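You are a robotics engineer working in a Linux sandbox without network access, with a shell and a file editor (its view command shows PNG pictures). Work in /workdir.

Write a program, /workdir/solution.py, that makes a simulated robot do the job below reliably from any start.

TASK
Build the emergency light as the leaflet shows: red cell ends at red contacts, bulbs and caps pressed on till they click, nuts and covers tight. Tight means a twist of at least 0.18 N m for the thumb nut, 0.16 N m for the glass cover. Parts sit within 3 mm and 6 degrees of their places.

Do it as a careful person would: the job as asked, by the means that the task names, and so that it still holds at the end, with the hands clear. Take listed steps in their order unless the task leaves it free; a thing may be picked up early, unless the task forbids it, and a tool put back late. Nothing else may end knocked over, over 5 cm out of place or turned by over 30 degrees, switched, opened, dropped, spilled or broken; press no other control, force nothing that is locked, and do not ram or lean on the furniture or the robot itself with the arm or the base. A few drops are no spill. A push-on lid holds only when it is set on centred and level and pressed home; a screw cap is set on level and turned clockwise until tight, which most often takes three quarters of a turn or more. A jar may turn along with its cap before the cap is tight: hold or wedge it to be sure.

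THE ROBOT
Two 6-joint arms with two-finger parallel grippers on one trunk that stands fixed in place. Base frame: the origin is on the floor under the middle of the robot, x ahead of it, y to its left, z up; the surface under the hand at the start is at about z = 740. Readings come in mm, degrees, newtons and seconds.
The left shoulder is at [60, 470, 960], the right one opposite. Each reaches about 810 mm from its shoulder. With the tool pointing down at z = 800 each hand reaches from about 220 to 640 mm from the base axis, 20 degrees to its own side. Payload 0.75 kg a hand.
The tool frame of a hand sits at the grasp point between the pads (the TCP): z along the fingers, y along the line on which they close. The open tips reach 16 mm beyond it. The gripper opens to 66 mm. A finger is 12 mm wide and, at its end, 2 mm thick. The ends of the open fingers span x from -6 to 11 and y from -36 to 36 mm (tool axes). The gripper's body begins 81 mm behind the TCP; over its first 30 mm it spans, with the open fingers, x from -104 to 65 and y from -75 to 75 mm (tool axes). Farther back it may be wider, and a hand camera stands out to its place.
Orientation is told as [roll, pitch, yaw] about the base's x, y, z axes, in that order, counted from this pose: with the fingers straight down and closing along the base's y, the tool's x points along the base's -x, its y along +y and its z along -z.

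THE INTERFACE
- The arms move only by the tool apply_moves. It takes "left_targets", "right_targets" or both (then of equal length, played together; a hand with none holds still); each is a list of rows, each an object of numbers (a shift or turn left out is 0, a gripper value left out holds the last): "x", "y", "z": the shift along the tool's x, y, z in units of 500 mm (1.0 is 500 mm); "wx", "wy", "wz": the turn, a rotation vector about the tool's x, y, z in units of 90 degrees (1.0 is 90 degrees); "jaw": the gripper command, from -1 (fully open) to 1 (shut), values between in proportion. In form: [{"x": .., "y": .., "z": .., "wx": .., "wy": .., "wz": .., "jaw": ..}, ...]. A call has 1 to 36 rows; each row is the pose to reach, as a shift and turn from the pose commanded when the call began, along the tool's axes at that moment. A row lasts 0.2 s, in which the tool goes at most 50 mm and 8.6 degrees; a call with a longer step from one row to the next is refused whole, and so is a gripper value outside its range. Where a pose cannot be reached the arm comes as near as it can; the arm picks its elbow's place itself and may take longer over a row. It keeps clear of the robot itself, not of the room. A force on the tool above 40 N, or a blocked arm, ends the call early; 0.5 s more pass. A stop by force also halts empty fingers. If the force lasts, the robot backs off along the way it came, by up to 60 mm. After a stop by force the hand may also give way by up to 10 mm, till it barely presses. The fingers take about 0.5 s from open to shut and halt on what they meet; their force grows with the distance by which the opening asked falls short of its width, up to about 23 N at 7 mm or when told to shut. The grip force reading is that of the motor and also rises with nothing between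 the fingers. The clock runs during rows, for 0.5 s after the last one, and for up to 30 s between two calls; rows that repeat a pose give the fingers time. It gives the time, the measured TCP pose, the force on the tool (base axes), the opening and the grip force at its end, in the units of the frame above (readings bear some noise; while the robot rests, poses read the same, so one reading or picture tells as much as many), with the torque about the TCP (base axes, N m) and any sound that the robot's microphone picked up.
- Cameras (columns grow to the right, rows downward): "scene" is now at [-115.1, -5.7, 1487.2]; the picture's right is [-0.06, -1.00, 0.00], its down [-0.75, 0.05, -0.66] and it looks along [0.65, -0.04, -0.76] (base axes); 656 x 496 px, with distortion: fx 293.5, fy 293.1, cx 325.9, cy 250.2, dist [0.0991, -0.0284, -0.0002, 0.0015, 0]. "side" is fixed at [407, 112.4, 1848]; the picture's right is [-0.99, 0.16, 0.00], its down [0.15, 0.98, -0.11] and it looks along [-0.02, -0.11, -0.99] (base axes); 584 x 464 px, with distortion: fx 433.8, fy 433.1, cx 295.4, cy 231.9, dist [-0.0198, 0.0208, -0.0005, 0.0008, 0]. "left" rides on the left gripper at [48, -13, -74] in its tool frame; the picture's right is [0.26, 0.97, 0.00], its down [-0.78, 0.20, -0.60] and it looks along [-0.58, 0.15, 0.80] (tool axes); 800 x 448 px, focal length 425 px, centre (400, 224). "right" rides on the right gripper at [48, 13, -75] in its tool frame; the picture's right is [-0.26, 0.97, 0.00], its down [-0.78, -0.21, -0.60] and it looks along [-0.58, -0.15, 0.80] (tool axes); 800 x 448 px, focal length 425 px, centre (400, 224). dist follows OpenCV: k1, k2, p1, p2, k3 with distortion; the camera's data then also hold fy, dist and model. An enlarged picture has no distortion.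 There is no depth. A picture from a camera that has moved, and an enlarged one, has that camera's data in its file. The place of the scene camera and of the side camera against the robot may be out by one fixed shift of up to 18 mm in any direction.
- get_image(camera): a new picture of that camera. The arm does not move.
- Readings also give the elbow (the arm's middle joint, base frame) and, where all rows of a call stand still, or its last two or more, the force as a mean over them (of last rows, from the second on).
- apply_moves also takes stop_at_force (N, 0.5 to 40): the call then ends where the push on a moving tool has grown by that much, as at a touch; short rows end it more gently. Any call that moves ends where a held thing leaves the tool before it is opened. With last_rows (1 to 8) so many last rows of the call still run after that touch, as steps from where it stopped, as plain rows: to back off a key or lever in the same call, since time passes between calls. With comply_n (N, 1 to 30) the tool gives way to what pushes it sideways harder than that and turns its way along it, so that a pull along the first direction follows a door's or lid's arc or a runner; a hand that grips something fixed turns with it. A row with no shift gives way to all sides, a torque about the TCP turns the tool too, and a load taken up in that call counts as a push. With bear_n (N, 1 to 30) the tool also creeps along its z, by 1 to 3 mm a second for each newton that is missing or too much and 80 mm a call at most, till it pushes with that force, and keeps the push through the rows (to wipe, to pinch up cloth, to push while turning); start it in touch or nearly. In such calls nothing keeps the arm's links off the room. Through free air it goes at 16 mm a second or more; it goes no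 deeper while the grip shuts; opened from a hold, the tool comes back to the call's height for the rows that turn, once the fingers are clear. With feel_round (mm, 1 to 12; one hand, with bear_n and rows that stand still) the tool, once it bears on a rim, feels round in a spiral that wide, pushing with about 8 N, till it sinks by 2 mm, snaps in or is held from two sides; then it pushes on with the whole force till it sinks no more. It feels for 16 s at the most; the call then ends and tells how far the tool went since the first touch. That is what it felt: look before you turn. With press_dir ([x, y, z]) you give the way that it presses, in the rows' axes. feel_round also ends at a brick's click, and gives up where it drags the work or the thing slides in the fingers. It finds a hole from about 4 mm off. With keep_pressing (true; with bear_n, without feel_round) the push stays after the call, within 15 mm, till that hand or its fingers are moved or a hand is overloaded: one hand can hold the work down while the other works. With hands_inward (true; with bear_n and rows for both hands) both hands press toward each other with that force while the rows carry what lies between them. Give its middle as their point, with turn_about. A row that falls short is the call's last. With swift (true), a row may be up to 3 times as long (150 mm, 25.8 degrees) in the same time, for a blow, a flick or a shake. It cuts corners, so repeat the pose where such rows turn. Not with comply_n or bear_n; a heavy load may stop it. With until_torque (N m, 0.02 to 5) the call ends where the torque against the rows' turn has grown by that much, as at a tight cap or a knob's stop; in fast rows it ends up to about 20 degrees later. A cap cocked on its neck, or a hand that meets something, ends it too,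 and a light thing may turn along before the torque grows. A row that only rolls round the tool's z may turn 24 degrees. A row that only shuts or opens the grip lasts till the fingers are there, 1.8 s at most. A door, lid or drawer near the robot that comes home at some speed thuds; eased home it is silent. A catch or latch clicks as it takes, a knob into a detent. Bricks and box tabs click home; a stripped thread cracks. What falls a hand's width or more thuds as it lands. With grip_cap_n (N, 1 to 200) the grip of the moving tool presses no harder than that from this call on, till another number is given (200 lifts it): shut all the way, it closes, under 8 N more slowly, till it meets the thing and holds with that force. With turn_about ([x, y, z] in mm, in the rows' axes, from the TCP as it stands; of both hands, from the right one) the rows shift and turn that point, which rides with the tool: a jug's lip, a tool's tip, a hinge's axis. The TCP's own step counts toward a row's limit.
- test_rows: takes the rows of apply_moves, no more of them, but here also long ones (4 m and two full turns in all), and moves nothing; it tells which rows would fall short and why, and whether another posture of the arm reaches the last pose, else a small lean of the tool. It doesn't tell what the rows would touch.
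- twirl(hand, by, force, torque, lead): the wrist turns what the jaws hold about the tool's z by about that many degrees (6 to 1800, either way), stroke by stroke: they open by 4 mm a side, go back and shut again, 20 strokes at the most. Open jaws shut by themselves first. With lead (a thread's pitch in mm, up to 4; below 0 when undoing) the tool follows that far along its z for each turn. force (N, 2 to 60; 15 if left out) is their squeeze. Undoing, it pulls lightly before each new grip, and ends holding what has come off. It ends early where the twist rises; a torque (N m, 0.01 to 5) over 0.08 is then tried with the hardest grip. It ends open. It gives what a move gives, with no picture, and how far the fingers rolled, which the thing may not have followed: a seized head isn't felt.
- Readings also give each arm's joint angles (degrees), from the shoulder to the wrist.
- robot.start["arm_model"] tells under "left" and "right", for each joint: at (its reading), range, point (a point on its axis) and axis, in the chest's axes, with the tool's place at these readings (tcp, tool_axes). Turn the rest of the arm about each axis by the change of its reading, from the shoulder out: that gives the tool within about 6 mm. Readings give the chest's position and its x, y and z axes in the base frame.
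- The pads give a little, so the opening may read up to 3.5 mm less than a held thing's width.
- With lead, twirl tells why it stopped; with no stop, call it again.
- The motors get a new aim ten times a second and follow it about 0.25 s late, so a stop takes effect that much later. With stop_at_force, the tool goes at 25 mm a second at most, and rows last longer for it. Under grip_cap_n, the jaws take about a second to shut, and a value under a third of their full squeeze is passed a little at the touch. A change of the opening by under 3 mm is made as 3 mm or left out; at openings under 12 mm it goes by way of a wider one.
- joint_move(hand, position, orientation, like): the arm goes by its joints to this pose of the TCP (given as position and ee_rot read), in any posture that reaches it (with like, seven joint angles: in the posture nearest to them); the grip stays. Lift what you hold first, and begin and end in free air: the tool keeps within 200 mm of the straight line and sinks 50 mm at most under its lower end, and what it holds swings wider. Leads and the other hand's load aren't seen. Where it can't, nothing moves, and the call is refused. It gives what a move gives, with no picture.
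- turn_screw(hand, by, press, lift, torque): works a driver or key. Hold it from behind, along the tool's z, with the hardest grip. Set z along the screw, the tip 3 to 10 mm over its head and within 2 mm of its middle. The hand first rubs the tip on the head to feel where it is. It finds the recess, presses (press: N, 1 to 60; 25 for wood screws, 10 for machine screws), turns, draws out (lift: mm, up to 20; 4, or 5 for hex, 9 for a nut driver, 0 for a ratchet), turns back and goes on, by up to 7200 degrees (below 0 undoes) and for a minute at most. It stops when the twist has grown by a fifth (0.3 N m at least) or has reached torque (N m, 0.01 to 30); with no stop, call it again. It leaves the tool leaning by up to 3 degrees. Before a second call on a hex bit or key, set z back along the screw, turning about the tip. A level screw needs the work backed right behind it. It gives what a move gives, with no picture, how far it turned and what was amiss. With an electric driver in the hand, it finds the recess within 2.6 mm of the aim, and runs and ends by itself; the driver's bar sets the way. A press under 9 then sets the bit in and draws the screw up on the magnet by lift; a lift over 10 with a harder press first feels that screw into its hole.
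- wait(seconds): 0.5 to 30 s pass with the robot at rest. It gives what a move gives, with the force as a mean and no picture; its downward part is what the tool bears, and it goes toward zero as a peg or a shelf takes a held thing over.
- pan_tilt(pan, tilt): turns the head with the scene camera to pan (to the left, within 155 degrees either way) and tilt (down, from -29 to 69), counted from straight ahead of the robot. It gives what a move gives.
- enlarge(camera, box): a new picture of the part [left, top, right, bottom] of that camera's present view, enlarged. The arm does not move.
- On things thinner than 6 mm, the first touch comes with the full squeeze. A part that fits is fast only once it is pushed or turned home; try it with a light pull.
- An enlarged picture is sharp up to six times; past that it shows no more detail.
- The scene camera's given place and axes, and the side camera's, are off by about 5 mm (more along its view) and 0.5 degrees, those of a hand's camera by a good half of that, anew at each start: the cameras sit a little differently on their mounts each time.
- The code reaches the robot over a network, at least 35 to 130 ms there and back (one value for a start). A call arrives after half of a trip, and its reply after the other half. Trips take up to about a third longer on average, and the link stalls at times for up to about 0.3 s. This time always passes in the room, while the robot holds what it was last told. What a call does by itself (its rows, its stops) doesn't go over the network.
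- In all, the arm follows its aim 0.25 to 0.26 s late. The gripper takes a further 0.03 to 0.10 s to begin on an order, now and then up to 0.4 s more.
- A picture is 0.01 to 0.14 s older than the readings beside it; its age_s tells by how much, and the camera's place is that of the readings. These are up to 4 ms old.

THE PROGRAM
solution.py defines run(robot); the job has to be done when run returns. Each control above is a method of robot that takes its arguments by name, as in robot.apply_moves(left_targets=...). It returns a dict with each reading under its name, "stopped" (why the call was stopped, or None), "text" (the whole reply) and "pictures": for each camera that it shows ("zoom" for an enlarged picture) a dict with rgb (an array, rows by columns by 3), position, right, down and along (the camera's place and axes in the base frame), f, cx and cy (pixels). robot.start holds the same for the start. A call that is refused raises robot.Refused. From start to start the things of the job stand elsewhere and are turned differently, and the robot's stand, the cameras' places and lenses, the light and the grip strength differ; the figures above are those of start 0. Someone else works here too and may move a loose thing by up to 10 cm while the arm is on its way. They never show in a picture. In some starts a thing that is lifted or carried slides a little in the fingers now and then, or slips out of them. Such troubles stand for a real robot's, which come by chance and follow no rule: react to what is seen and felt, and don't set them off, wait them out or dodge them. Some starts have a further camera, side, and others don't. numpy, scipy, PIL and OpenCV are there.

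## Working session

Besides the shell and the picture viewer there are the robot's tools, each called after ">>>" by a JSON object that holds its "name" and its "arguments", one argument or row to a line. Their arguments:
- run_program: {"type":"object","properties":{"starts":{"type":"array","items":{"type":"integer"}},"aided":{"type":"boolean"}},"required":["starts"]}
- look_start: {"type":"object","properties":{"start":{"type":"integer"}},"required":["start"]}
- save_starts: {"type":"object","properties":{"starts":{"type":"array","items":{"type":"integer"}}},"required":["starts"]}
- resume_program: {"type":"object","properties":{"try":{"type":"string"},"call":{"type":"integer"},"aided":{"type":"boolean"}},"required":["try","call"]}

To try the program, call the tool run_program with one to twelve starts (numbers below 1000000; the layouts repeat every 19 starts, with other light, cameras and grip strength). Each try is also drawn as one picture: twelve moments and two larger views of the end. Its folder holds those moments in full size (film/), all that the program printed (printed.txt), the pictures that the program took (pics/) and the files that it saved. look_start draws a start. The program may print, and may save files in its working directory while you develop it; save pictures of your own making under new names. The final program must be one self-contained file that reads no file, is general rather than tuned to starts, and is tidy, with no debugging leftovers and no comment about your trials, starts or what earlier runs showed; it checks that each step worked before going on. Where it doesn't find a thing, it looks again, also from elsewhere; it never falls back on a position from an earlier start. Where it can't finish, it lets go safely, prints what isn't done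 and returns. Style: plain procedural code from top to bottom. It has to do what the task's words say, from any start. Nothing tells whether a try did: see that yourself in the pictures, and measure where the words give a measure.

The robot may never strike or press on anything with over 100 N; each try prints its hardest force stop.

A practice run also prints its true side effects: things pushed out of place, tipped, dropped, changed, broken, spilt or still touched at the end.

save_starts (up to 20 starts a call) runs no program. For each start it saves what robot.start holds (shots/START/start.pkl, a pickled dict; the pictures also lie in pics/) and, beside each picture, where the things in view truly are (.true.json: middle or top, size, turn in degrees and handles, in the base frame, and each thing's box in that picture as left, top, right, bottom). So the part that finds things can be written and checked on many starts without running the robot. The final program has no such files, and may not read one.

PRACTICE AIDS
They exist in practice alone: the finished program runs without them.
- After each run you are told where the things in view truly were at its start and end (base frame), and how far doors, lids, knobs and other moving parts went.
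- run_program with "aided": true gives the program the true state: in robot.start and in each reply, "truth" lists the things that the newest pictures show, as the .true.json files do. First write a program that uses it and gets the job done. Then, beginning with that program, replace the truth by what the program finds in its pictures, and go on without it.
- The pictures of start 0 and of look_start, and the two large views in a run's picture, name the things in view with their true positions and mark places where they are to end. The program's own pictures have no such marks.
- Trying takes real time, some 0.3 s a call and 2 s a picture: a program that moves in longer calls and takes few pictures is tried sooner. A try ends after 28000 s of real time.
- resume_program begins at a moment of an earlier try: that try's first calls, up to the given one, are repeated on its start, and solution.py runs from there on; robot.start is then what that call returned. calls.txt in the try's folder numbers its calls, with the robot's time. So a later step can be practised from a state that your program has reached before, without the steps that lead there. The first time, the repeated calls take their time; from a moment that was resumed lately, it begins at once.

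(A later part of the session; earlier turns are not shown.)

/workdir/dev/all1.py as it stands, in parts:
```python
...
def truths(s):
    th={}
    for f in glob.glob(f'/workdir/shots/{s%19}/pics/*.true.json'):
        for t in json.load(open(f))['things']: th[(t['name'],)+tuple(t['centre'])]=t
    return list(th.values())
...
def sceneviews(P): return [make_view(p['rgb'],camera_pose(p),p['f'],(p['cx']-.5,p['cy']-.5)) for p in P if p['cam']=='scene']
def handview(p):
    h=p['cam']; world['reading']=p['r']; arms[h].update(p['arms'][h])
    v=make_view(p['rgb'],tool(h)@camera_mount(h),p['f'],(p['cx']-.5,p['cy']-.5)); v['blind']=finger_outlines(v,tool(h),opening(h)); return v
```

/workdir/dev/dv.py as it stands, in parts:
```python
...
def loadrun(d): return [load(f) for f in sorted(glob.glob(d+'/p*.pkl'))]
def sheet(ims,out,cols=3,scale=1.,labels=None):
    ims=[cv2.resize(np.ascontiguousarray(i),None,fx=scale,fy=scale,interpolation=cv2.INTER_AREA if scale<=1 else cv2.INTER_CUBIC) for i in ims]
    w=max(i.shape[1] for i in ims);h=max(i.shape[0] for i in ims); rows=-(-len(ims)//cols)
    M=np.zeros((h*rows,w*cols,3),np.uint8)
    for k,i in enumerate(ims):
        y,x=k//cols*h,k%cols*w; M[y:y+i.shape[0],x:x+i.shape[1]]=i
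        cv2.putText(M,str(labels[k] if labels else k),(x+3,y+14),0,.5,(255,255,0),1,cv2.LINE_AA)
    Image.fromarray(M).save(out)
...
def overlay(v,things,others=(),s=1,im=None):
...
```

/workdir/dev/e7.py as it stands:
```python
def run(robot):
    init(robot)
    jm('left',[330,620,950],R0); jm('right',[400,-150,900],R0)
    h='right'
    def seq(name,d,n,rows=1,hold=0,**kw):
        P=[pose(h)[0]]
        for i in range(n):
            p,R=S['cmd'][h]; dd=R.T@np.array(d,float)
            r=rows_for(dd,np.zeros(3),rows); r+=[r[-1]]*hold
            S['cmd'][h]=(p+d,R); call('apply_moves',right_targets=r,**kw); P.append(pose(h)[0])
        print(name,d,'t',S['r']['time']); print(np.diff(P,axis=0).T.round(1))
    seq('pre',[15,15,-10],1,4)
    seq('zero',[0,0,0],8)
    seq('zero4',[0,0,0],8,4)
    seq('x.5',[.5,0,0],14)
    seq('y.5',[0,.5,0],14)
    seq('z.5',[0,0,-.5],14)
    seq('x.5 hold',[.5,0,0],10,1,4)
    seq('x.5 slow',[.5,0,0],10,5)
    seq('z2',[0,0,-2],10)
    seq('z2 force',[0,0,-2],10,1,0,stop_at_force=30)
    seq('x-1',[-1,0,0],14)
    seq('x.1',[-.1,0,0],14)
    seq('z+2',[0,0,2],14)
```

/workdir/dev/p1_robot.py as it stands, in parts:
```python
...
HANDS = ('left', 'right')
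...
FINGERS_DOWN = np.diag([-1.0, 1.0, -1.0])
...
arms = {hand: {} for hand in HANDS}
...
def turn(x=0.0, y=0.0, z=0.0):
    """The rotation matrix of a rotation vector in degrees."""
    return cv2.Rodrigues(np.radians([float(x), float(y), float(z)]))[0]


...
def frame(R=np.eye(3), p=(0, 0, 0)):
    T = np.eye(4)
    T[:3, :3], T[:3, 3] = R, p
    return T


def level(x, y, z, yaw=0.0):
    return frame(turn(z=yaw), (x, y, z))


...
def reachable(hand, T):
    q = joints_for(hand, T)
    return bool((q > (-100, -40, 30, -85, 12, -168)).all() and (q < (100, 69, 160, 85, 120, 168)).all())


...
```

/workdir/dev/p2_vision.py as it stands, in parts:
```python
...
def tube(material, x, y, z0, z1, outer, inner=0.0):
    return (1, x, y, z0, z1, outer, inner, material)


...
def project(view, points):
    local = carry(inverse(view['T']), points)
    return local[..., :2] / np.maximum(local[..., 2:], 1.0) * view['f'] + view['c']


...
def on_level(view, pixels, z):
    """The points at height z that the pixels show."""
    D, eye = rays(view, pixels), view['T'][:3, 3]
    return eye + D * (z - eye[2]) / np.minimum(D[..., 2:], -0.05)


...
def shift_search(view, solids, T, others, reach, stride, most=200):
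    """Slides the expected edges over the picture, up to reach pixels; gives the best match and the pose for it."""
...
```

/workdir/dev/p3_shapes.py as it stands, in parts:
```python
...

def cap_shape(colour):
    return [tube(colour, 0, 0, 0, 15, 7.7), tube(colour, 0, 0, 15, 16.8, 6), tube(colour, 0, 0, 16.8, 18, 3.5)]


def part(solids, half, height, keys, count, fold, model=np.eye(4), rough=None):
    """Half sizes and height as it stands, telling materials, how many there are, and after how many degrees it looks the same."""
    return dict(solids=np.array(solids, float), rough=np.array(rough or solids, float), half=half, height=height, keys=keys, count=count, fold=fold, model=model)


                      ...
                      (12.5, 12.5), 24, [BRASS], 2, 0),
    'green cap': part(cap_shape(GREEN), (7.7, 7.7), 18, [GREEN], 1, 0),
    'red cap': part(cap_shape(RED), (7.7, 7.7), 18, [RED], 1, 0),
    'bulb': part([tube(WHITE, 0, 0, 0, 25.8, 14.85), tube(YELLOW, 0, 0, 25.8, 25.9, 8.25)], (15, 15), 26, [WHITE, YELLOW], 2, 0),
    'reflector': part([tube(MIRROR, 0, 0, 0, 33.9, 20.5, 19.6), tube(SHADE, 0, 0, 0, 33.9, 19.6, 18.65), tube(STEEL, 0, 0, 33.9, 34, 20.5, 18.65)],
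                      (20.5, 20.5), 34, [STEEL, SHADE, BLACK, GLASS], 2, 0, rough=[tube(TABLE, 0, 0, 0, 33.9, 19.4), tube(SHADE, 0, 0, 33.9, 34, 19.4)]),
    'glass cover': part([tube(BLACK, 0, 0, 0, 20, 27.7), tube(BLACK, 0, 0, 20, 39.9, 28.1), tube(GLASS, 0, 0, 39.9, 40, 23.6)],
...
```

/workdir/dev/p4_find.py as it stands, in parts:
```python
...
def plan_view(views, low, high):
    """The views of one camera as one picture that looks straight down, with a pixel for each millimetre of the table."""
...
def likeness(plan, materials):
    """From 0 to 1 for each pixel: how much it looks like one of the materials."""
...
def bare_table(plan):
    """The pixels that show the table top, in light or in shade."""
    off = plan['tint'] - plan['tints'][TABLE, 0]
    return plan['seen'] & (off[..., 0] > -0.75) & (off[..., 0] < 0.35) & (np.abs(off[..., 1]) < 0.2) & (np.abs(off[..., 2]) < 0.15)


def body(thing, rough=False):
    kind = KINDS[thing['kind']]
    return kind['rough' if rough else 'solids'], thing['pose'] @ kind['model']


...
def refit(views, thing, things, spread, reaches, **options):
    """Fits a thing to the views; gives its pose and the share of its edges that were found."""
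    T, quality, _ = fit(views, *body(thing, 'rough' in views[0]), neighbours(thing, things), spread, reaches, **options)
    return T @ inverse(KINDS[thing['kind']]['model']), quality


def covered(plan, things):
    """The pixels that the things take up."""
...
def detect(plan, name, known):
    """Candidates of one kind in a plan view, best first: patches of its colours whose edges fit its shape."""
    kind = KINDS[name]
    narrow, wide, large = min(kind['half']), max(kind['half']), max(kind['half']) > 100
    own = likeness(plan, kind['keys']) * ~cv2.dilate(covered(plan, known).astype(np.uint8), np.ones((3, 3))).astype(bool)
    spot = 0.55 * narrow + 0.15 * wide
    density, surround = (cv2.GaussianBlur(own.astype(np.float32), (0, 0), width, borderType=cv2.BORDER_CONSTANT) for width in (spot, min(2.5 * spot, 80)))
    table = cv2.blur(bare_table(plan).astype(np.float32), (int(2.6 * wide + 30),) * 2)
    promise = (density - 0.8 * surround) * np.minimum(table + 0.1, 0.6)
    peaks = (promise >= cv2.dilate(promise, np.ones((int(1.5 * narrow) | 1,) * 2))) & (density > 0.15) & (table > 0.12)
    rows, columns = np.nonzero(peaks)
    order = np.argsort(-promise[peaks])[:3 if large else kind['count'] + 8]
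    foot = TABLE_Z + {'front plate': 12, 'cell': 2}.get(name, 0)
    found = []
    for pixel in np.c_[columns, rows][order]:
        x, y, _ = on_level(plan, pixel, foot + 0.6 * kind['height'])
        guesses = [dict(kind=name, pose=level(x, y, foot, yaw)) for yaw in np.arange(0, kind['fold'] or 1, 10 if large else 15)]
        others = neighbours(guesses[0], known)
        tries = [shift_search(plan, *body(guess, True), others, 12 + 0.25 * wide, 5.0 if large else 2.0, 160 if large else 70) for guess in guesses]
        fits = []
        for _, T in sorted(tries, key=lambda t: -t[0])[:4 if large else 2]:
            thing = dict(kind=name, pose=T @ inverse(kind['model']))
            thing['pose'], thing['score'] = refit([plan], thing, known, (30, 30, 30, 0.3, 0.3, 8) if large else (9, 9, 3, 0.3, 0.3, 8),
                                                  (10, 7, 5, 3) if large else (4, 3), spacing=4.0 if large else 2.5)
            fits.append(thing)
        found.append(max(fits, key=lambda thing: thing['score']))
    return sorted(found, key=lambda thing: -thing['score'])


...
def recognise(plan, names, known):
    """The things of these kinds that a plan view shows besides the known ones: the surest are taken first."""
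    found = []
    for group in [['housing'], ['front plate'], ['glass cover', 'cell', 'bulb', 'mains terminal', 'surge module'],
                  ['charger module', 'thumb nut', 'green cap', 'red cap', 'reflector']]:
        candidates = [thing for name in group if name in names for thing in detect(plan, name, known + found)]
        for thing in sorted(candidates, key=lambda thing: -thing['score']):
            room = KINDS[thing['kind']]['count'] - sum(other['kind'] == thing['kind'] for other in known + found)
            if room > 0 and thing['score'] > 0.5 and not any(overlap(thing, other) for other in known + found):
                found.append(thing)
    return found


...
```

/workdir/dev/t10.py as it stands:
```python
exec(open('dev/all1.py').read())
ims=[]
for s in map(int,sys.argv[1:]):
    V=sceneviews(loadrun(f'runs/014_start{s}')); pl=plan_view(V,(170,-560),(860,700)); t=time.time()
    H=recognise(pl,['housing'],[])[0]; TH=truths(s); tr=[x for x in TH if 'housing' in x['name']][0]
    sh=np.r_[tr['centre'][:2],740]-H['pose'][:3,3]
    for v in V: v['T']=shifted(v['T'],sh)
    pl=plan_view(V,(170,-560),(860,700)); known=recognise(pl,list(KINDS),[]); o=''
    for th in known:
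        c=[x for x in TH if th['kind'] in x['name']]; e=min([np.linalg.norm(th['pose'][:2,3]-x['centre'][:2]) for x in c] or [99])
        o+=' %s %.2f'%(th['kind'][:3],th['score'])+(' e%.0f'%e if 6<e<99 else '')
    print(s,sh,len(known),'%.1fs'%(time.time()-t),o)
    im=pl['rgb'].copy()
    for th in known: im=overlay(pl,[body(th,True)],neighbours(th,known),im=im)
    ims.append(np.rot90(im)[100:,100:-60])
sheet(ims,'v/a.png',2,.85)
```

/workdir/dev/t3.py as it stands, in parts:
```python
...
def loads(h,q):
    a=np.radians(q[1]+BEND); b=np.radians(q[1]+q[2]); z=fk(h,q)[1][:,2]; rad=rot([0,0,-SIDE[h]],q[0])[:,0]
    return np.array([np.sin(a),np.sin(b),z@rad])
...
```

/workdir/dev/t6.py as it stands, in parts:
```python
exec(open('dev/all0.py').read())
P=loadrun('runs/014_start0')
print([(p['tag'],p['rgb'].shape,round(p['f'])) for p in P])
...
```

```bash
cd /workdir; cat > dev/t12.py <<'E'
exec(open('dev/all1.py').read())
ims=[]
for s,name in ((80,'housing'),(0,'reflector'),(40,'reflector'),(100,'reflector'),(180,'charger module'),(0,'red cap')):
    V=sceneviews(loadrun(f'runs/014_start{s}')); pl=plan_view(V,(170,-560),(860,700))
    TH=[x for x in truths(s) if name in x['name']]
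    C=detect(pl,name,[])
    print(s,name,[(c['pose'][:2,3].round().tolist(),round(c['score'],2)) for c in C[:5]],[t['centre'] for t in TH])
    for t in TH or [dict(centre=C[0]['pose'][:3,3])]:
        u=project(pl,np.array(t['centre'],float)).astype(int); r=150 if name=='housing' else 50
        im=cv2.resize(pl['rgb'],None,fx=3,fy=3,interpolation=cv2.INTER_CUBIC)
        for c in C[:6]: im=overlay(pl,[body(c,True)],s=3,im=im)
        im=cv2.copyMakeBorder(im,450,450,450,450,0)
        ims.append(cv2.resize(im[450+3*(u[1]-r):450+3*(u[1]+r),450+3*(u[0]-r):450+3*(u[0]+r)],(300,300)))
sheet(ims,'v/a.png',5)
E
python dev/t12.py
```

```text
80 housing [([317.0, 117.0], 0.17), ([774.0, -113.0], 0.08), ([733.0, 185.0], 0.08)] [[484.0, 87.0, 770.0]]
0 reflector [([558.0, -338.0], 0.62), ([204.0, 667.0], 0.48), ([362.0, -196.0], 0.43), ([507.0, 199.0], 0.32), ([693.0, -107.0], 0.29)] [[345.0, -327.0, 757.0], [535.0, -324.0, 757.0]]
40 reflector [([700.0, 649.0], 0.39), ([412.0, 383.0], 0.33), ([321.0, 245.0], 0.33), ([410.0, 258.0], 0.32), ([585.0, -38.0], 0.32)] [[575.0, -169.0, 757.0], [281.0, -370.0, 757.0]]
100 reflector [([499.0, -318.0], 0.92), ([568.0, -111.0], 0.33), ([446.0, 195.0], 0.3), ([589.0, -232.0], 0.3), ([426.0, 321.0], 0.28)] [[265.0, -336.0, 757.0], [493.0, -322.0, 757.0]]
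180 charger module [([421.0, 337.0], 0.94), ([421.0, 337.0], 0.94), ([233.0, 576.0], 0.39), ([237.0, -320.0], 0.32), ([655.0, -334.0], 0.3)] [[409.0, 339.0, 754.0]]
0 red cap [([354.0, -263.0], 0.53), ([556.0, 300.0], 0.4), ([325.0, 436.0], 0.39), ([556.0, 257.0], 0.36), ([386.0, 188.0], 0.34)] []
```

View /workdir/v/a.png

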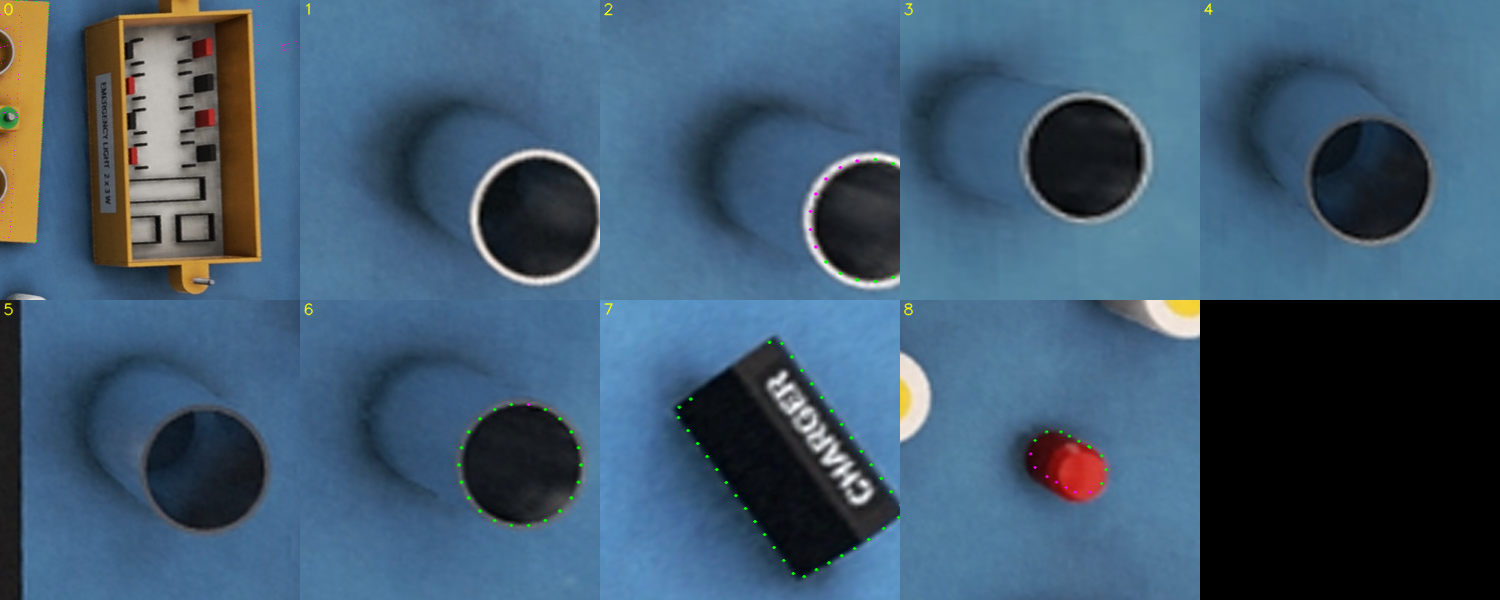

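```bash
cd /workdir; python - <<'E'
s=open('dev/p4_find.py').read()
s=s.replace("spot = 0.55 * narrow + 0.15 * wide","spot = min(0.55 * narrow + 0.15 * wide, 35)")
s=s.replace("[:3 if large else kind['count'] + 8]","[:4 if large else kind['count'] + 8]")
s=s.replace("foot + 0.6 * kind['height'])","foot + (1.0 if name == 'reflector' else 0.6) * kind['height'])")
s=s.replace("others, 12 + 0.25 * wide, 5.0 if large else 2.0, 160 if large else 70)","others, *((72, 6.0, 140) if large else (12 + 0.25 * wide, 2.0, 70)))")
s=s.replace("[['housing'], ['front plate'],","[['front plate'], ['housing'],")
open('dev/p4_find.py','w').write(s)
s=open('dev/p3_shapes.py').read()
s=s.replace("[STEEL, SHADE, BLACK, GLASS], 2","[SHADE, BLACK], 2")
open('dev/p3_shapes.py','w').write(s)
s=open('dev/t10.py').read()
s=s.replace("H=recognise(pl,['housing'],[])[0]","H=recognise(pl,['housing','front plate'],[])[-1]")
open('dev/t10.py','w').write(s)
E
cat > dev/t13.py <<'E'
exec(open('dev/all1.py').read())
ims=[]
for s in (0,20,40,100,120,160):
  for p in loadrun(f'runs/014_start{s}'):
    if p['cam']!='right' or p['tag']!='hand': continue
    v=handview(p)
    for m in (RED,GREEN):
        off=(((v['tint']-v['tints'][m,0])*(.3,1,1))**2).sum(-1)<.12
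        n,l,st,c=cv2.connectedComponentsWithStats(off.astype(np.uint8))
        for k in range(1,n):
            w=on_level(v,c[k],750); d=np.linalg.norm(w-v['T'][:3,3])
            if st[k,4]>350 and d<270 and w[1]<-150 and 45<c[k][0]<755 and 45<c[k][1]<403:
                x,y=c[k].astype(int); ims.append(cv2.resize(v['rgb'][y-45:y+45,x-45:x+45],(270,270),interpolation=cv2.INTER_CUBIC)); print(len(ims)-1,s,p['file'][-9:],m,int(d),w.round())
sheet(ims[:18],'v/b.png',6)
E
(python dev/t10.py 0 20 40 60 80 > v/o1.txt &  python dev/t10.py 100 120 140 160 180 > v/o2.txt; wait); cat v/o1.txt v/o2.txt; python dev/t13.py
```

```text
0 [ -5.35   4.98 -22.9 ] 18 21.3s  fro 0.90 hou 0.96 mai 0.97 gla 0.97 gla 0.96 bul 0.94 cel 0.92 sur 0.90 bul 0.89 cel 0.86 cel 0.85 cel 0.80 cha 0.95 thu 0.92 ref 0.92 thu 0.92 gre 0.69 red 0.53
20 [  4.88   2.53 -17.95] 18 20.8s  fro 0.95 hou 0.96 mai 0.97 gla 0.94 e89 bul 0.94 gla 0.93 bul 0.92 sur 0.91 cel 0.89 e6 cel 0.88 e7 cel 0.87 cel 0.68 cha 0.95 thu 0.92 ref 0.92 thu 0.92 gre 0.69 red 0.55
40 [ 4.29 -1.77 -0.7 ] 18 21.1s  fro 0.93 hou 0.96 mai 0.97 gla 0.97 gla 0.94 bul 0.94 bul 0.93 sur 0.92 cel 0.87 cel 0.80 cel 0.80 e8 cel 0.66 e9 cha 0.95 thu 0.88 ref 0.87 thu 0.83 gre 0.80 red 0.53
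60 [-15.08  10.32 -19.26] 18 20.8s  fro 0.93 hou 0.96 mai 0.95 gla 0.94 bul 0.94 bul 0.94 gla 0.92 cel 0.91 cel 0.88 cel 0.86 e7 sur 0.85 cel 0.78 e8 thu 0.90 thu 0.90 e6 cha 0.88 ref 0.86 ref 0.72 red 0.55
80 [ -4.96  -8.42 -25.76] 18 19.6s  fro 0.95 hou 0.94 gla 0.97 mai 0.97 gla 0.96 bul 0.94 bul 0.94 sur 0.90 cel 0.81 cel 0.73 cel 0.65 cel 0.61 cha 0.94 ref 0.91 e7 thu 0.90 thu 0.87 gre 0.70 red 0.59
100 [-4.36 -4.32 -3.22] 18 21.4s  fro 0.96 hou 0.94 gla 0.97 mai 0.96 bul 0.94 gla 0.94 bul 0.92 sur 0.90 cel 0.89 cel 0.79 e11 cel 0.76 cel 0.74 e8 cha 0.95 ref 0.95 thu 0.90 thu 0.90 gre 0.69 red 0.53
120 [ -8.57   0.52 -18.93] 18 19.3s  fro 0.88 hou 0.92 gla 0.96 gla 0.94 bul 0.93 mai 0.93 bul 0.91 sur 0.90 cel 0.74 cel 0.73 cel 0.67 ref 0.93 thu 0.92 thu 0.88 ref 0.87 gre 0.64 cha 0.58 red 0.57
140 [-3.21 -1.25 -7.37] 18 21.9s  fro 0.94 hou 0.95 mai 0.96 e8 bul 0.94 bul 0.94 cel 0.93 e8 gla 0.93 gla 0.93 e89 cel 0.93 e10 sur 0.89 e6 cel 0.88 cel 0.64 e7 cha 0.94 e6 thu 0.89 e6 thu 0.88 e7 ref 0.80 gre 0.73 red 0.53
160 [ 0.72 -7.45  0.65] 19 20.9s  fro 0.95 hou 0.92 gla 0.95 gla 0.94 bul 0.93 bul 0.89 mai 0.89 sur 0.88 cel 0.84 cel 0.83 cel 0.83 cel 0.80 ref 0.93 thu 0.92 ref 0.90 thu 0.88 cha 0.74 gre 0.70 red 0.57
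180 [ -1.41   9.33 -19.67] 19 19.1s  fro 0.89 hou 0.92 gla 0.96 gla 0.95 bul 0.92 sur 0.92 mai 0.89 cel 0.89 cel 0.86 e8 bul 0.84 cel 0.81 cel 0.58 e7 ref 0.91 thu 0.90 ref 0.88 thu 0.88 gre 0.68 red 0.62 cha 0.55Traceback (most recent call last):
  File "/workdir/dev/t13.py", line 14, in <module>
    sheet(ims[:18],'v/b.png',6)
    ~~~~~^^^^^^^^^^^^^^^^^^^^^^
  File "<string>", line 8, in sheet
ValueError: max() iterable argument is empty
```

```bash
cd /workdir; cat > dev/t12.py <<'E'
exec(open('dev/all1.py').read())
ims=[]
for s,name in ((0,'reflector'),(40,'reflector')):
    V=sceneviews(loadrun(f'runs/014_start{s}')); pl=plan_view(V,(170,-560),(860,700))
    for t in [x for x in truths(s) if name in x['name']]:
        x,y,_=t['centre']
        g=dict(kind=name,pose=level(x+8,y-8,740))
        sc,T=shift_search(pl,*body(g,True),[],24,2.,70); g['pose']=T
        P,q=refit([pl],g,[],(9,9,3,.3,.3,8),(4,3),spacing=2.5)
        print(s,t['centre'],sc,T[:3,3],P[:3,3],q)
        u=project(pl,T[:3,3]+(0,0,34)).astype(int); print(pl['rgb'][u[1],u[0]],likeness(pl,[SHADE,BLACK])[u[1],u[0]])
E
python dev/t12.py; python - <<'E'
exec(open('/workdir/dev/all1.py').read())
P=[p for s in (0,20,120) for p in loadrun(f'/workdir/runs/014_start{s}') if p['cam']=='right' and p['tag']=='hand']
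sheet([p['rgb'] for p in P],'/workdir/v/b.png',4,.55)
E
```

```text
0 [345.0, -327.0, 757.0] 0.5711625704796222 [ 360.64 -338.82  740.  ] [ 359.75 -338.33  740.07] 0.6707317073170732
[34 38 43] 0.9940507
0 [535.0, -324.0, 757.0] 0.5836211102898375 [ 558.27 -337.73  740.  ] [ 557.89 -338.25  739.88] 0.6081081081081081
[50 53 57] 0.9915833
40 [575.0, -169.0, 757.0] 0.7020794259840013 [ 569.64 -167.46  740.  ] [ 567.99 -167.31  740.11] 0.9210526315789473
[17 20 24] 0.92928445
40 [281.0, -370.0, 757.0] 0.5811831603382631 [ 277.55 -368.45  740.  ] [ 276.23 -370.61  740.27] 0.8928571428571429
[20 30 43] 0.8239302
```

View /workdir/v/b.png

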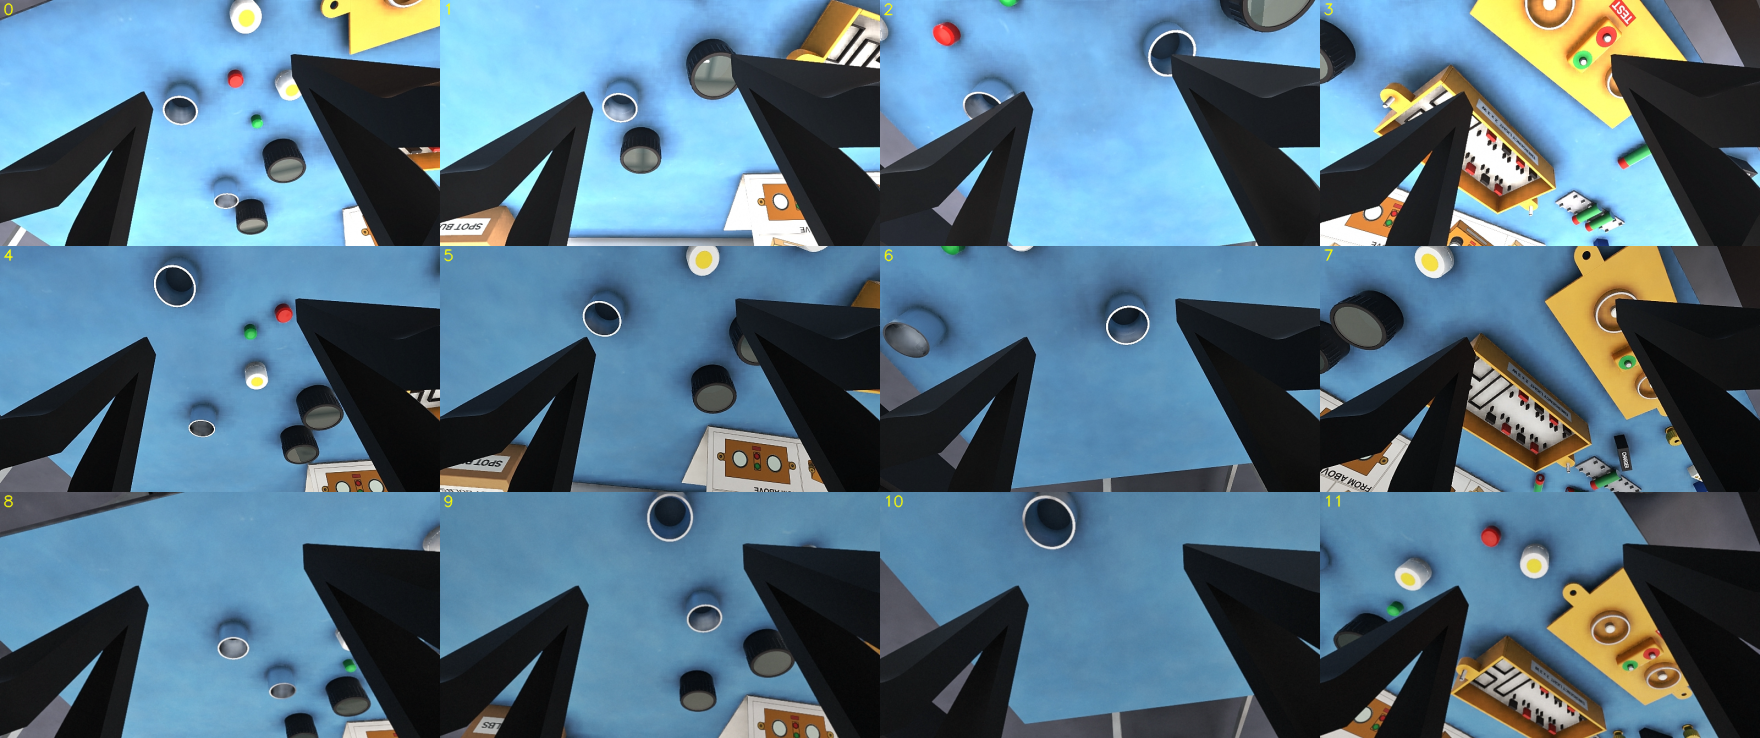

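```bash
cd /workdir; cat > dev/t12.py <<'E'
exec(open('dev/all1.py').read())
V=sceneviews(loadrun(f'runs/014_start0')); plan=plan_view(V,(170,-560),(860,700))
kind=KINDS['reflector']; narrow=wide=20.5
own = likeness(plan, kind['keys'])
spot = min(0.55 * narrow + 0.15 * wide, 35)
density, surround = (cv2.GaussianBlur(own.astype(np.float32), (0, 0), width, borderType=cv2.BORDER_CONSTANT) for width in (spot, min(2.5 * spot, 80)))
table = cv2.blur(bare_table(plan).astype(np.float32), (int(2.6 * wide + 30),) * 2)
promise = (density - 0.8 * surround) * np.minimum(table + 0.1, 0.6)
g=lambda a:np.repeat((np.clip(a,0,1)*255).astype(np.uint8)[...,None],3,2)
sheet([plan['rgb'],g(own),g(bare_table(plan)*1.),g(promise*3)],'v/a.png',4,.55)
ims=[]
for s,k,c in((0,2,(120,62)),(0,0,(428,142)),(0,0,(468,220)),(20,0,(516,120)),(20,0,(456,156)),(120,3,(310,82)),(120,3,(238,212))):
    p=[p for p in loadrun(f'/workdir/runs/014_start{s}') if p['cam']=='right' and p['tag']=='hand'][k]
    ims.append(cv2.resize(p['rgb'][c[1]-35:c[1]+35,c[0]-35:c[0]+35],None,fx=3.5,fy=3.5,interpolation=cv2.INTER_CUBIC))
sheet(ims,'v/b.png',7)
E
python dev/t12.py; python -c "
from PIL import Image
a=Image.open('/workdir/v/a.png');b=Image.open('/workdir/v/b.png');c=Image.new('RGB',(max(a.width,b.width),a.height+b.height));c.paste(a,(0,0));c.paste(b,(0,a.height));c.save('/workdir/v/a.png')"
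```

```text
(no output)
```

View /workdir/v/a.png

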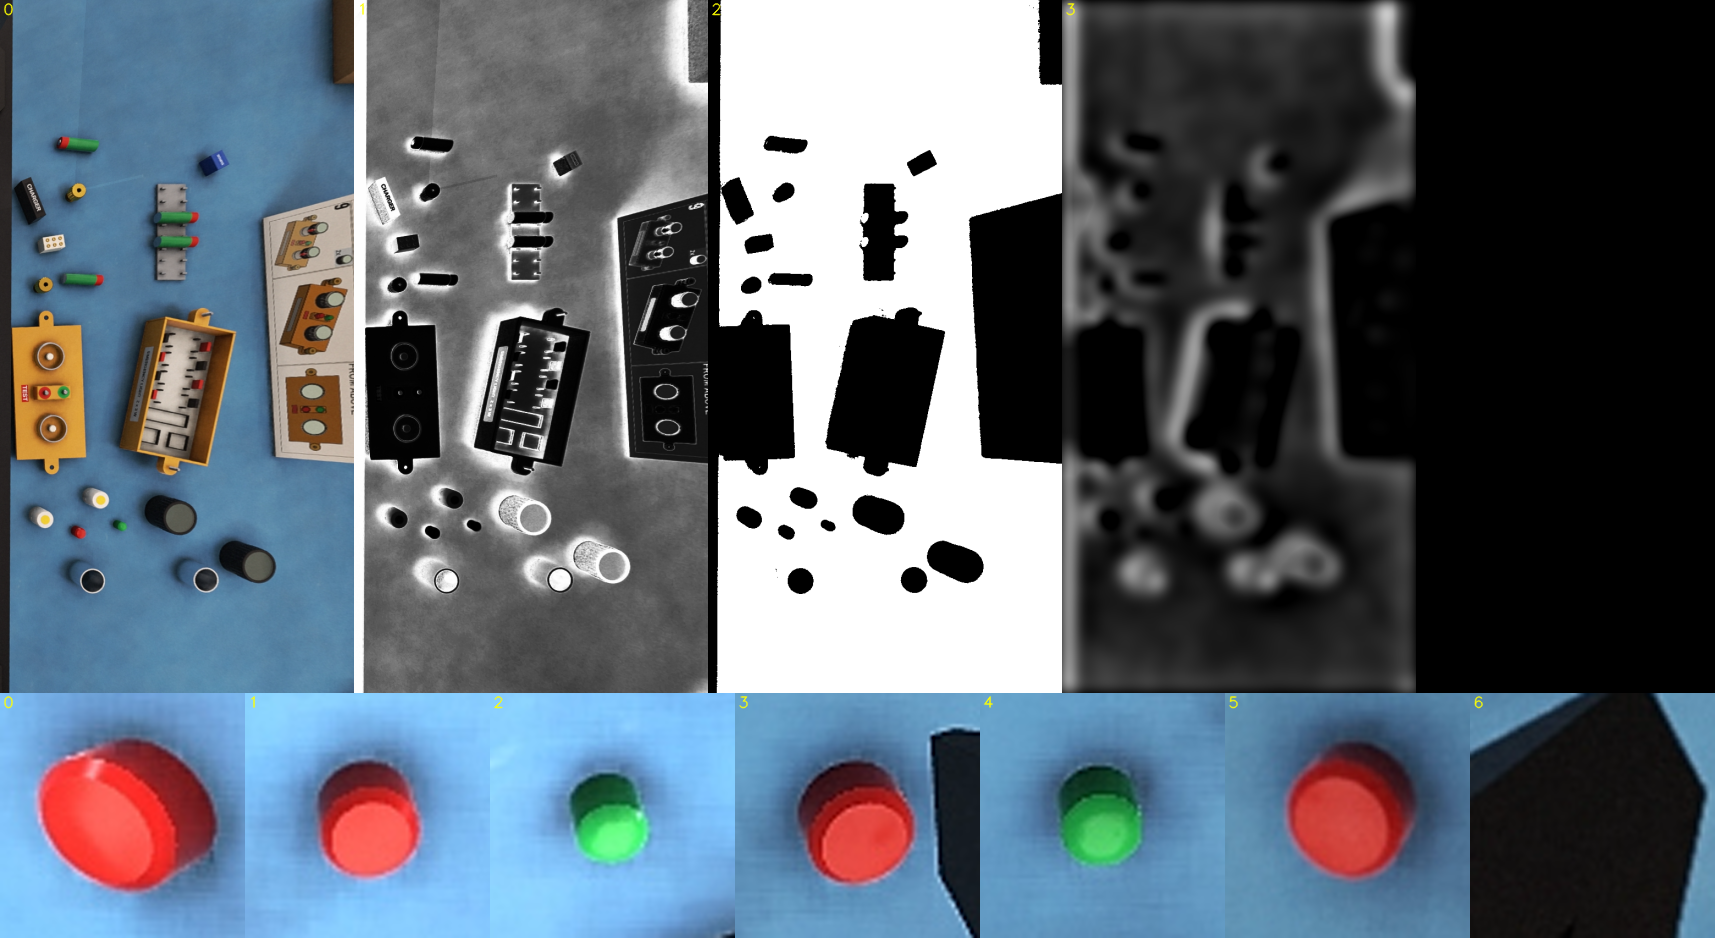

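```bash
cd /workdir; python - <<'E'
s=open('dev/p4_find.py').read()
s=s.replace("""    own = likeness(plan, kind['keys']) * ~cv2.dilate(covered(plan, known).astype(np.uint8), np.ones((3, 3))).astype(bool)
""","""    bare = bare_table(plan)
    own = likeness(plan, kind['keys']) * ~bare * (cv2.dilate(covered(plan, known).astype(np.uint8), np.ones((3, 3))) == 0)
""").replace("cv2.blur(bare_table(plan).astype","cv2.blur(bare.astype").replace("kind['count'] + 8]","kind['count'] + 5]").replace("[:4 if large else kind","[:3 if large else kind")
open('dev/p4_find.py','w').write(s)
s=open('dev/p3_shapes.py').read()
s=s.replace('''def cap_shape(colour):
    return [tube(colour, 0, 0, 0, 15, 7.7), tube(colour, 0, 0, 15, 16.8, 6), tube(colour, 0, 0, 16.8, 18, 3.5)]


''','')
s=s.replace("part(cap_shape(GREEN), (7.7, 7.7), 18,","part([tube(GREEN, 0, 0, 0, 14, 7), tube(GREEN, 0, 0, 14, 16.5, 5.5), tube(GREEN, 0, 0, 16.5, 18, 3.3)], (7, 7), 18,")
s=s.replace("part(cap_shape(RED), (7.7, 7.7), 18,","part([tube(RED, 0, 0, 0, 14, 9), tube(RED, 0, 0, 14, 16, 7.5)], (9, 9), 16,")
open('dev/p3_shapes.py','w').write(s)
E
(python dev/t10.py 0 20 40 60 80 > v/o1.txt &  python dev/t10.py 100 120 140 160 180 > v/o2.txt; wait); cat v/o1.txt v/o2.txt | cut -c1-220
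```

```text
0 [ -5.35   4.98 -22.9 ] 19 15.7s  fro 0.90 hou 0.96 mai 0.97 gla 0.97 gla 0.96 bul 0.94 cel 0.92 sur 0.90 bul 0.89 cel 0.86 cel 0.85 cel 0.80 cha 0.95 ref 0.95 thu 0.92 thu 0.92 ref 0.88 e7 red 0.88 gre 0.84
20 [  4.89   2.53 -17.96] 19 14.9s  fro 0.95 hou 0.96 mai 0.97 gla 0.94 e89 bul 0.94 gla 0.93 bul 0.92 sur 0.91 cel 0.89 e6 cel 0.88 e7 cel 0.87 cel 0.68 cha 0.95 ref 0.93 thu 0.92 thu 0.92 red 0.88 gre 0.86 ref 0.76
40 [ 4.29 -1.76 -0.7 ] 19 14.8s  fro 0.93 hou 0.96 mai 0.97 gla 0.97 gla 0.94 bul 0.94 bul 0.93 sur 0.92 cel 0.89 cel 0.82 cel 0.80 e8 cel 0.66 e9 cha 0.95 ref 0.90 thu 0.88 red 0.88 ref 0.87 gre 0.86 thu 0.83
60 [-15.09  10.31 -19.24] 18 16.0s  fro 0.93 hou 0.96 mai 0.95 gla 0.95 bul 0.94 bul 0.94 gla 0.93 cel 0.91 cel 0.88 cel 0.86 e7 sur 0.85 cel 0.78 e8 thu 0.90 ref 0.89 thu 0.88 e6 cha 0.88 red 0.88 ref 0.84
80 [ -4.96  -8.42 -25.76] 19 15.2s  fro 0.95 hou 0.94 gla 0.97 mai 0.97 gla 0.96 bul 0.94 bul 0.94 sur 0.85 cel 0.80 cel 0.73 cel 0.63 cel 0.60 cha 0.94 ref 0.94 e7 thu 0.88 red 0.88 thu 0.87 gre 0.85 ref 0.63 e8
100 [-4.33 -4.32 -3.26] 19 15.4s  fro 0.96 hou 0.94 gla 0.97 mai 0.96 gla 0.95 bul 0.94 bul 0.92 sur 0.92 cel 0.89 cel 0.78 e11 cel 0.78 cel 0.67 e8 cha 0.95 ref 0.93 thu 0.90 thu 0.90 ref 0.89 red 0.88 gre 0.86
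120 [ -8.57   0.52 -18.93] 18 14.6s  fro 0.87 hou 0.92 gla 0.96 gla 0.93 bul 0.93 mai 0.93 bul 0.91 sur 0.90 cel 0.74 cel 0.73 cel 0.67 thu 0.92 ref 0.91 red 0.88 ref 0.87 thu 0.85 gre 0.85 cha 0.54
140 [-3.21 -1.25 -7.37] 19 15.0s  fro 0.94 hou 0.95 mai 0.96 e8 bul 0.94 bul 0.94 cel 0.93 e8 gla 0.93 cel 0.93 e10 gla 0.92 e89 cel 0.91 sur 0.89 e6 cel 0.66 e7 cha 0.94 e6 thu 0.90 e7 thu 0.89 e6 red 0.88 gre 0.86 ref 
160 [ 0.73 -7.46  0.62] 19 15.9s  fro 0.95 hou 0.92 gla 0.96 gla 0.95 bul 0.93 bul 0.91 mai 0.89 sur 0.88 cel 0.86 cel 0.81 cel 0.81 cel 0.81 ref 0.95 thu 0.90 ref 0.90 thu 0.88 red 0.88 gre 0.85 cha 0.74
180 [ -1.4    9.33 -19.68] 19 15.9s  fro 0.89 hou 0.92 gla 0.96 gla 0.96 bul 0.92 sur 0.92 mai 0.89 cel 0.89 bul 0.84 cel 0.84 e8 cel 0.83 cel 0.62 e7 ref 0.95 ref 0.91 thu 0.90 thu 0.88 red 0.86 gre 0.84 cha 0.51
```

```bash
cd /workdir; cat > dev/t14.py <<'E'
exec(open('dev/all1.py').read())
for h in HANDS: arms[h]['trim']=np.zeros(15)
for s in range(19):
    TH=truths(s); o=''
    for t in TH:
        k=[k for k in KINDS if k in t['name']]
        if not k: continue
        k=k[0]; x,y,z=t['centre']; yaw=t.get('turn',t.get('yaw',0))
        if k in('housing','front plate'): o+=' %s(%d,%d,%d)'%(k[:1].upper(),x,y,yaw); continue
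        yaws={'cell':(0,180),'charger module':(90,270),'surge module':(0,90,180,270),'mains terminal':(0,90,180,270)}.get(k,range(0,360,15))
        best=99
        for tilt in range(0,60,5):
            if any(reachable(h,frame(turn(z=yaw+a)@turn(y=sg*tilt)@FINGERS_DOWN,(x,y,z+14))) for h in HANDS for a in yaws for sg in(1,-1)): best=tilt;break
        if best>0 or x<240: o+=' %s(%d,%d)t%d'%(k[:3],x,y,best)
    print(s,o)
print(TH[0])
E
python dev/t14.py
```

```text
0  H(493,-6,-102) F(280,-9,-88)
1  H(478,46,-89) cel(683,334)t15 F(285,72,-97) thu(238,348)t0
2  H(456,18,-95) F(245,28,-98)
3  H(425,-50,-90) cel(218,149)t0 cha(541,-23)t30 mai(523,19)t20 F(273,-37,-95) ref(556,-118)t5
4  H(484,87,-88) F(311,109,-93) gla(566,-127)t5
5  H(416,4,-90) F(234,-50,-97)
6  H(516,120,-89) cel(741,378)t99 F(334,134,-86) gla(599,-128)t15
7  H(439,115,-80) sur(232,354)t0 F(252,98,-88) ref(205,-243)t0 gla(563,-142)t5
8  H(464,-24,-94) cel(637,233)t15 F(265,0,-90)
9  H(514,32,-92) cel(610,209)t5 F(340,30,-99) ref(717,-234)t35 gla(648,-115)t30
10  H(522,56,92) F(296,14,-84) gla(575,-138)t5
11  H(464,-49,-90) cel(663,239)t99 cha(610,128)t99 F(288,-35,-83) ref(616,-9)t45
12  H(473,102,-90) sur(575,146)t5 F(300,73,-91) ref(579,3)t35
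13  H(464,30,-92) F(284,27,-93) gla(636,-160)t20
14  H(537,112,-93) cel(669,478)t10 F(340,124,-91) gla(609,-112)t20
15  H(510,126,-93) F(352,154,-93)
16  H(475,100,-90) sur(584,161)t5 F(304,91,-89) ref(582,-118)t10
17  H(456,77,-92) cel(625,192)t25 F(298,156,-90) gla(575,-15)t30 bul(593,-126)t15
18  H(416,54,-90) F(244,114,-87) thu(220,381)t0
{'name': 'emergency light housing', 'centre': [416.0, 54.0, 770.0], 'size': [284.0, 120.0, 60.0], 'yaw': -90.0, 'tilt': 0, 'foot_top_z': [740.0, 800.0], 'box': [0, 0, 428, 218]}
```

```bash
cd /workdir; grep -h test_rows runs/*/log.jsonl 2>/dev/null | python -c "
import sys,json
seen=set()
for l in sys.stdin:
    d=json.loads(l); t=d.get('r',{}).get('text',d.get('refused',''))
    k=t[:25]+t[-25:]
    if k not in seen and len(seen)<6: seen.add(k); print(list(d.get('r',{})),t[:420]); print()
"; ls runs; head -5 runs/014_start0/calls.txt; grep -l test_rows dev/*.py; grep -n -B3 -A8 test_rows dev/e7.py | head -50
```

```text
['stopped', 'text', 'left hand would fall short'] left hand would fall short: row 1 (row 1: joint 2 at its end (1 is at the shoulder); short by 254.0 mm and 0.0 degrees; no clear posture reaches the last pose from here)

['stopped', 'text', 'every row is in reach'] every row is in reach

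['stopped', 'text', 'right hand would fall short'] right hand would fall short: row 3 (row 3: the arm would meet the robot's body; short by 13.0 mm and 0.0 degrees; no clear posture reaches the last pose from here; it does with the tool turned by [-11.0, 11.0, 0.0] degrees about the base axes)

['stopped', 'text', 'right hand would fall short'] right hand would fall short: row 3 (row 3: the arm would meet the robot's body; short by 54.0 mm and 0.0 degrees; no clear posture reaches the last pose from here)

002_start1
003_start0
004_start0
005_start0
006_start5
007_start5
008_start5
009_start5
010_start5
011_start5
012_start24
012_start5
013_start5
014_start0
014_start100
014_start120
014_start140
014_start160
014_start180
014_start20
014_start40
014_start60
014_start80
1 0.8 s joint_move
2 5.7 s apply_moves
3 6.5 s joint_move
4 10.7 s apply_moves
5 10.9 s enlarge
dev/e2.py
```

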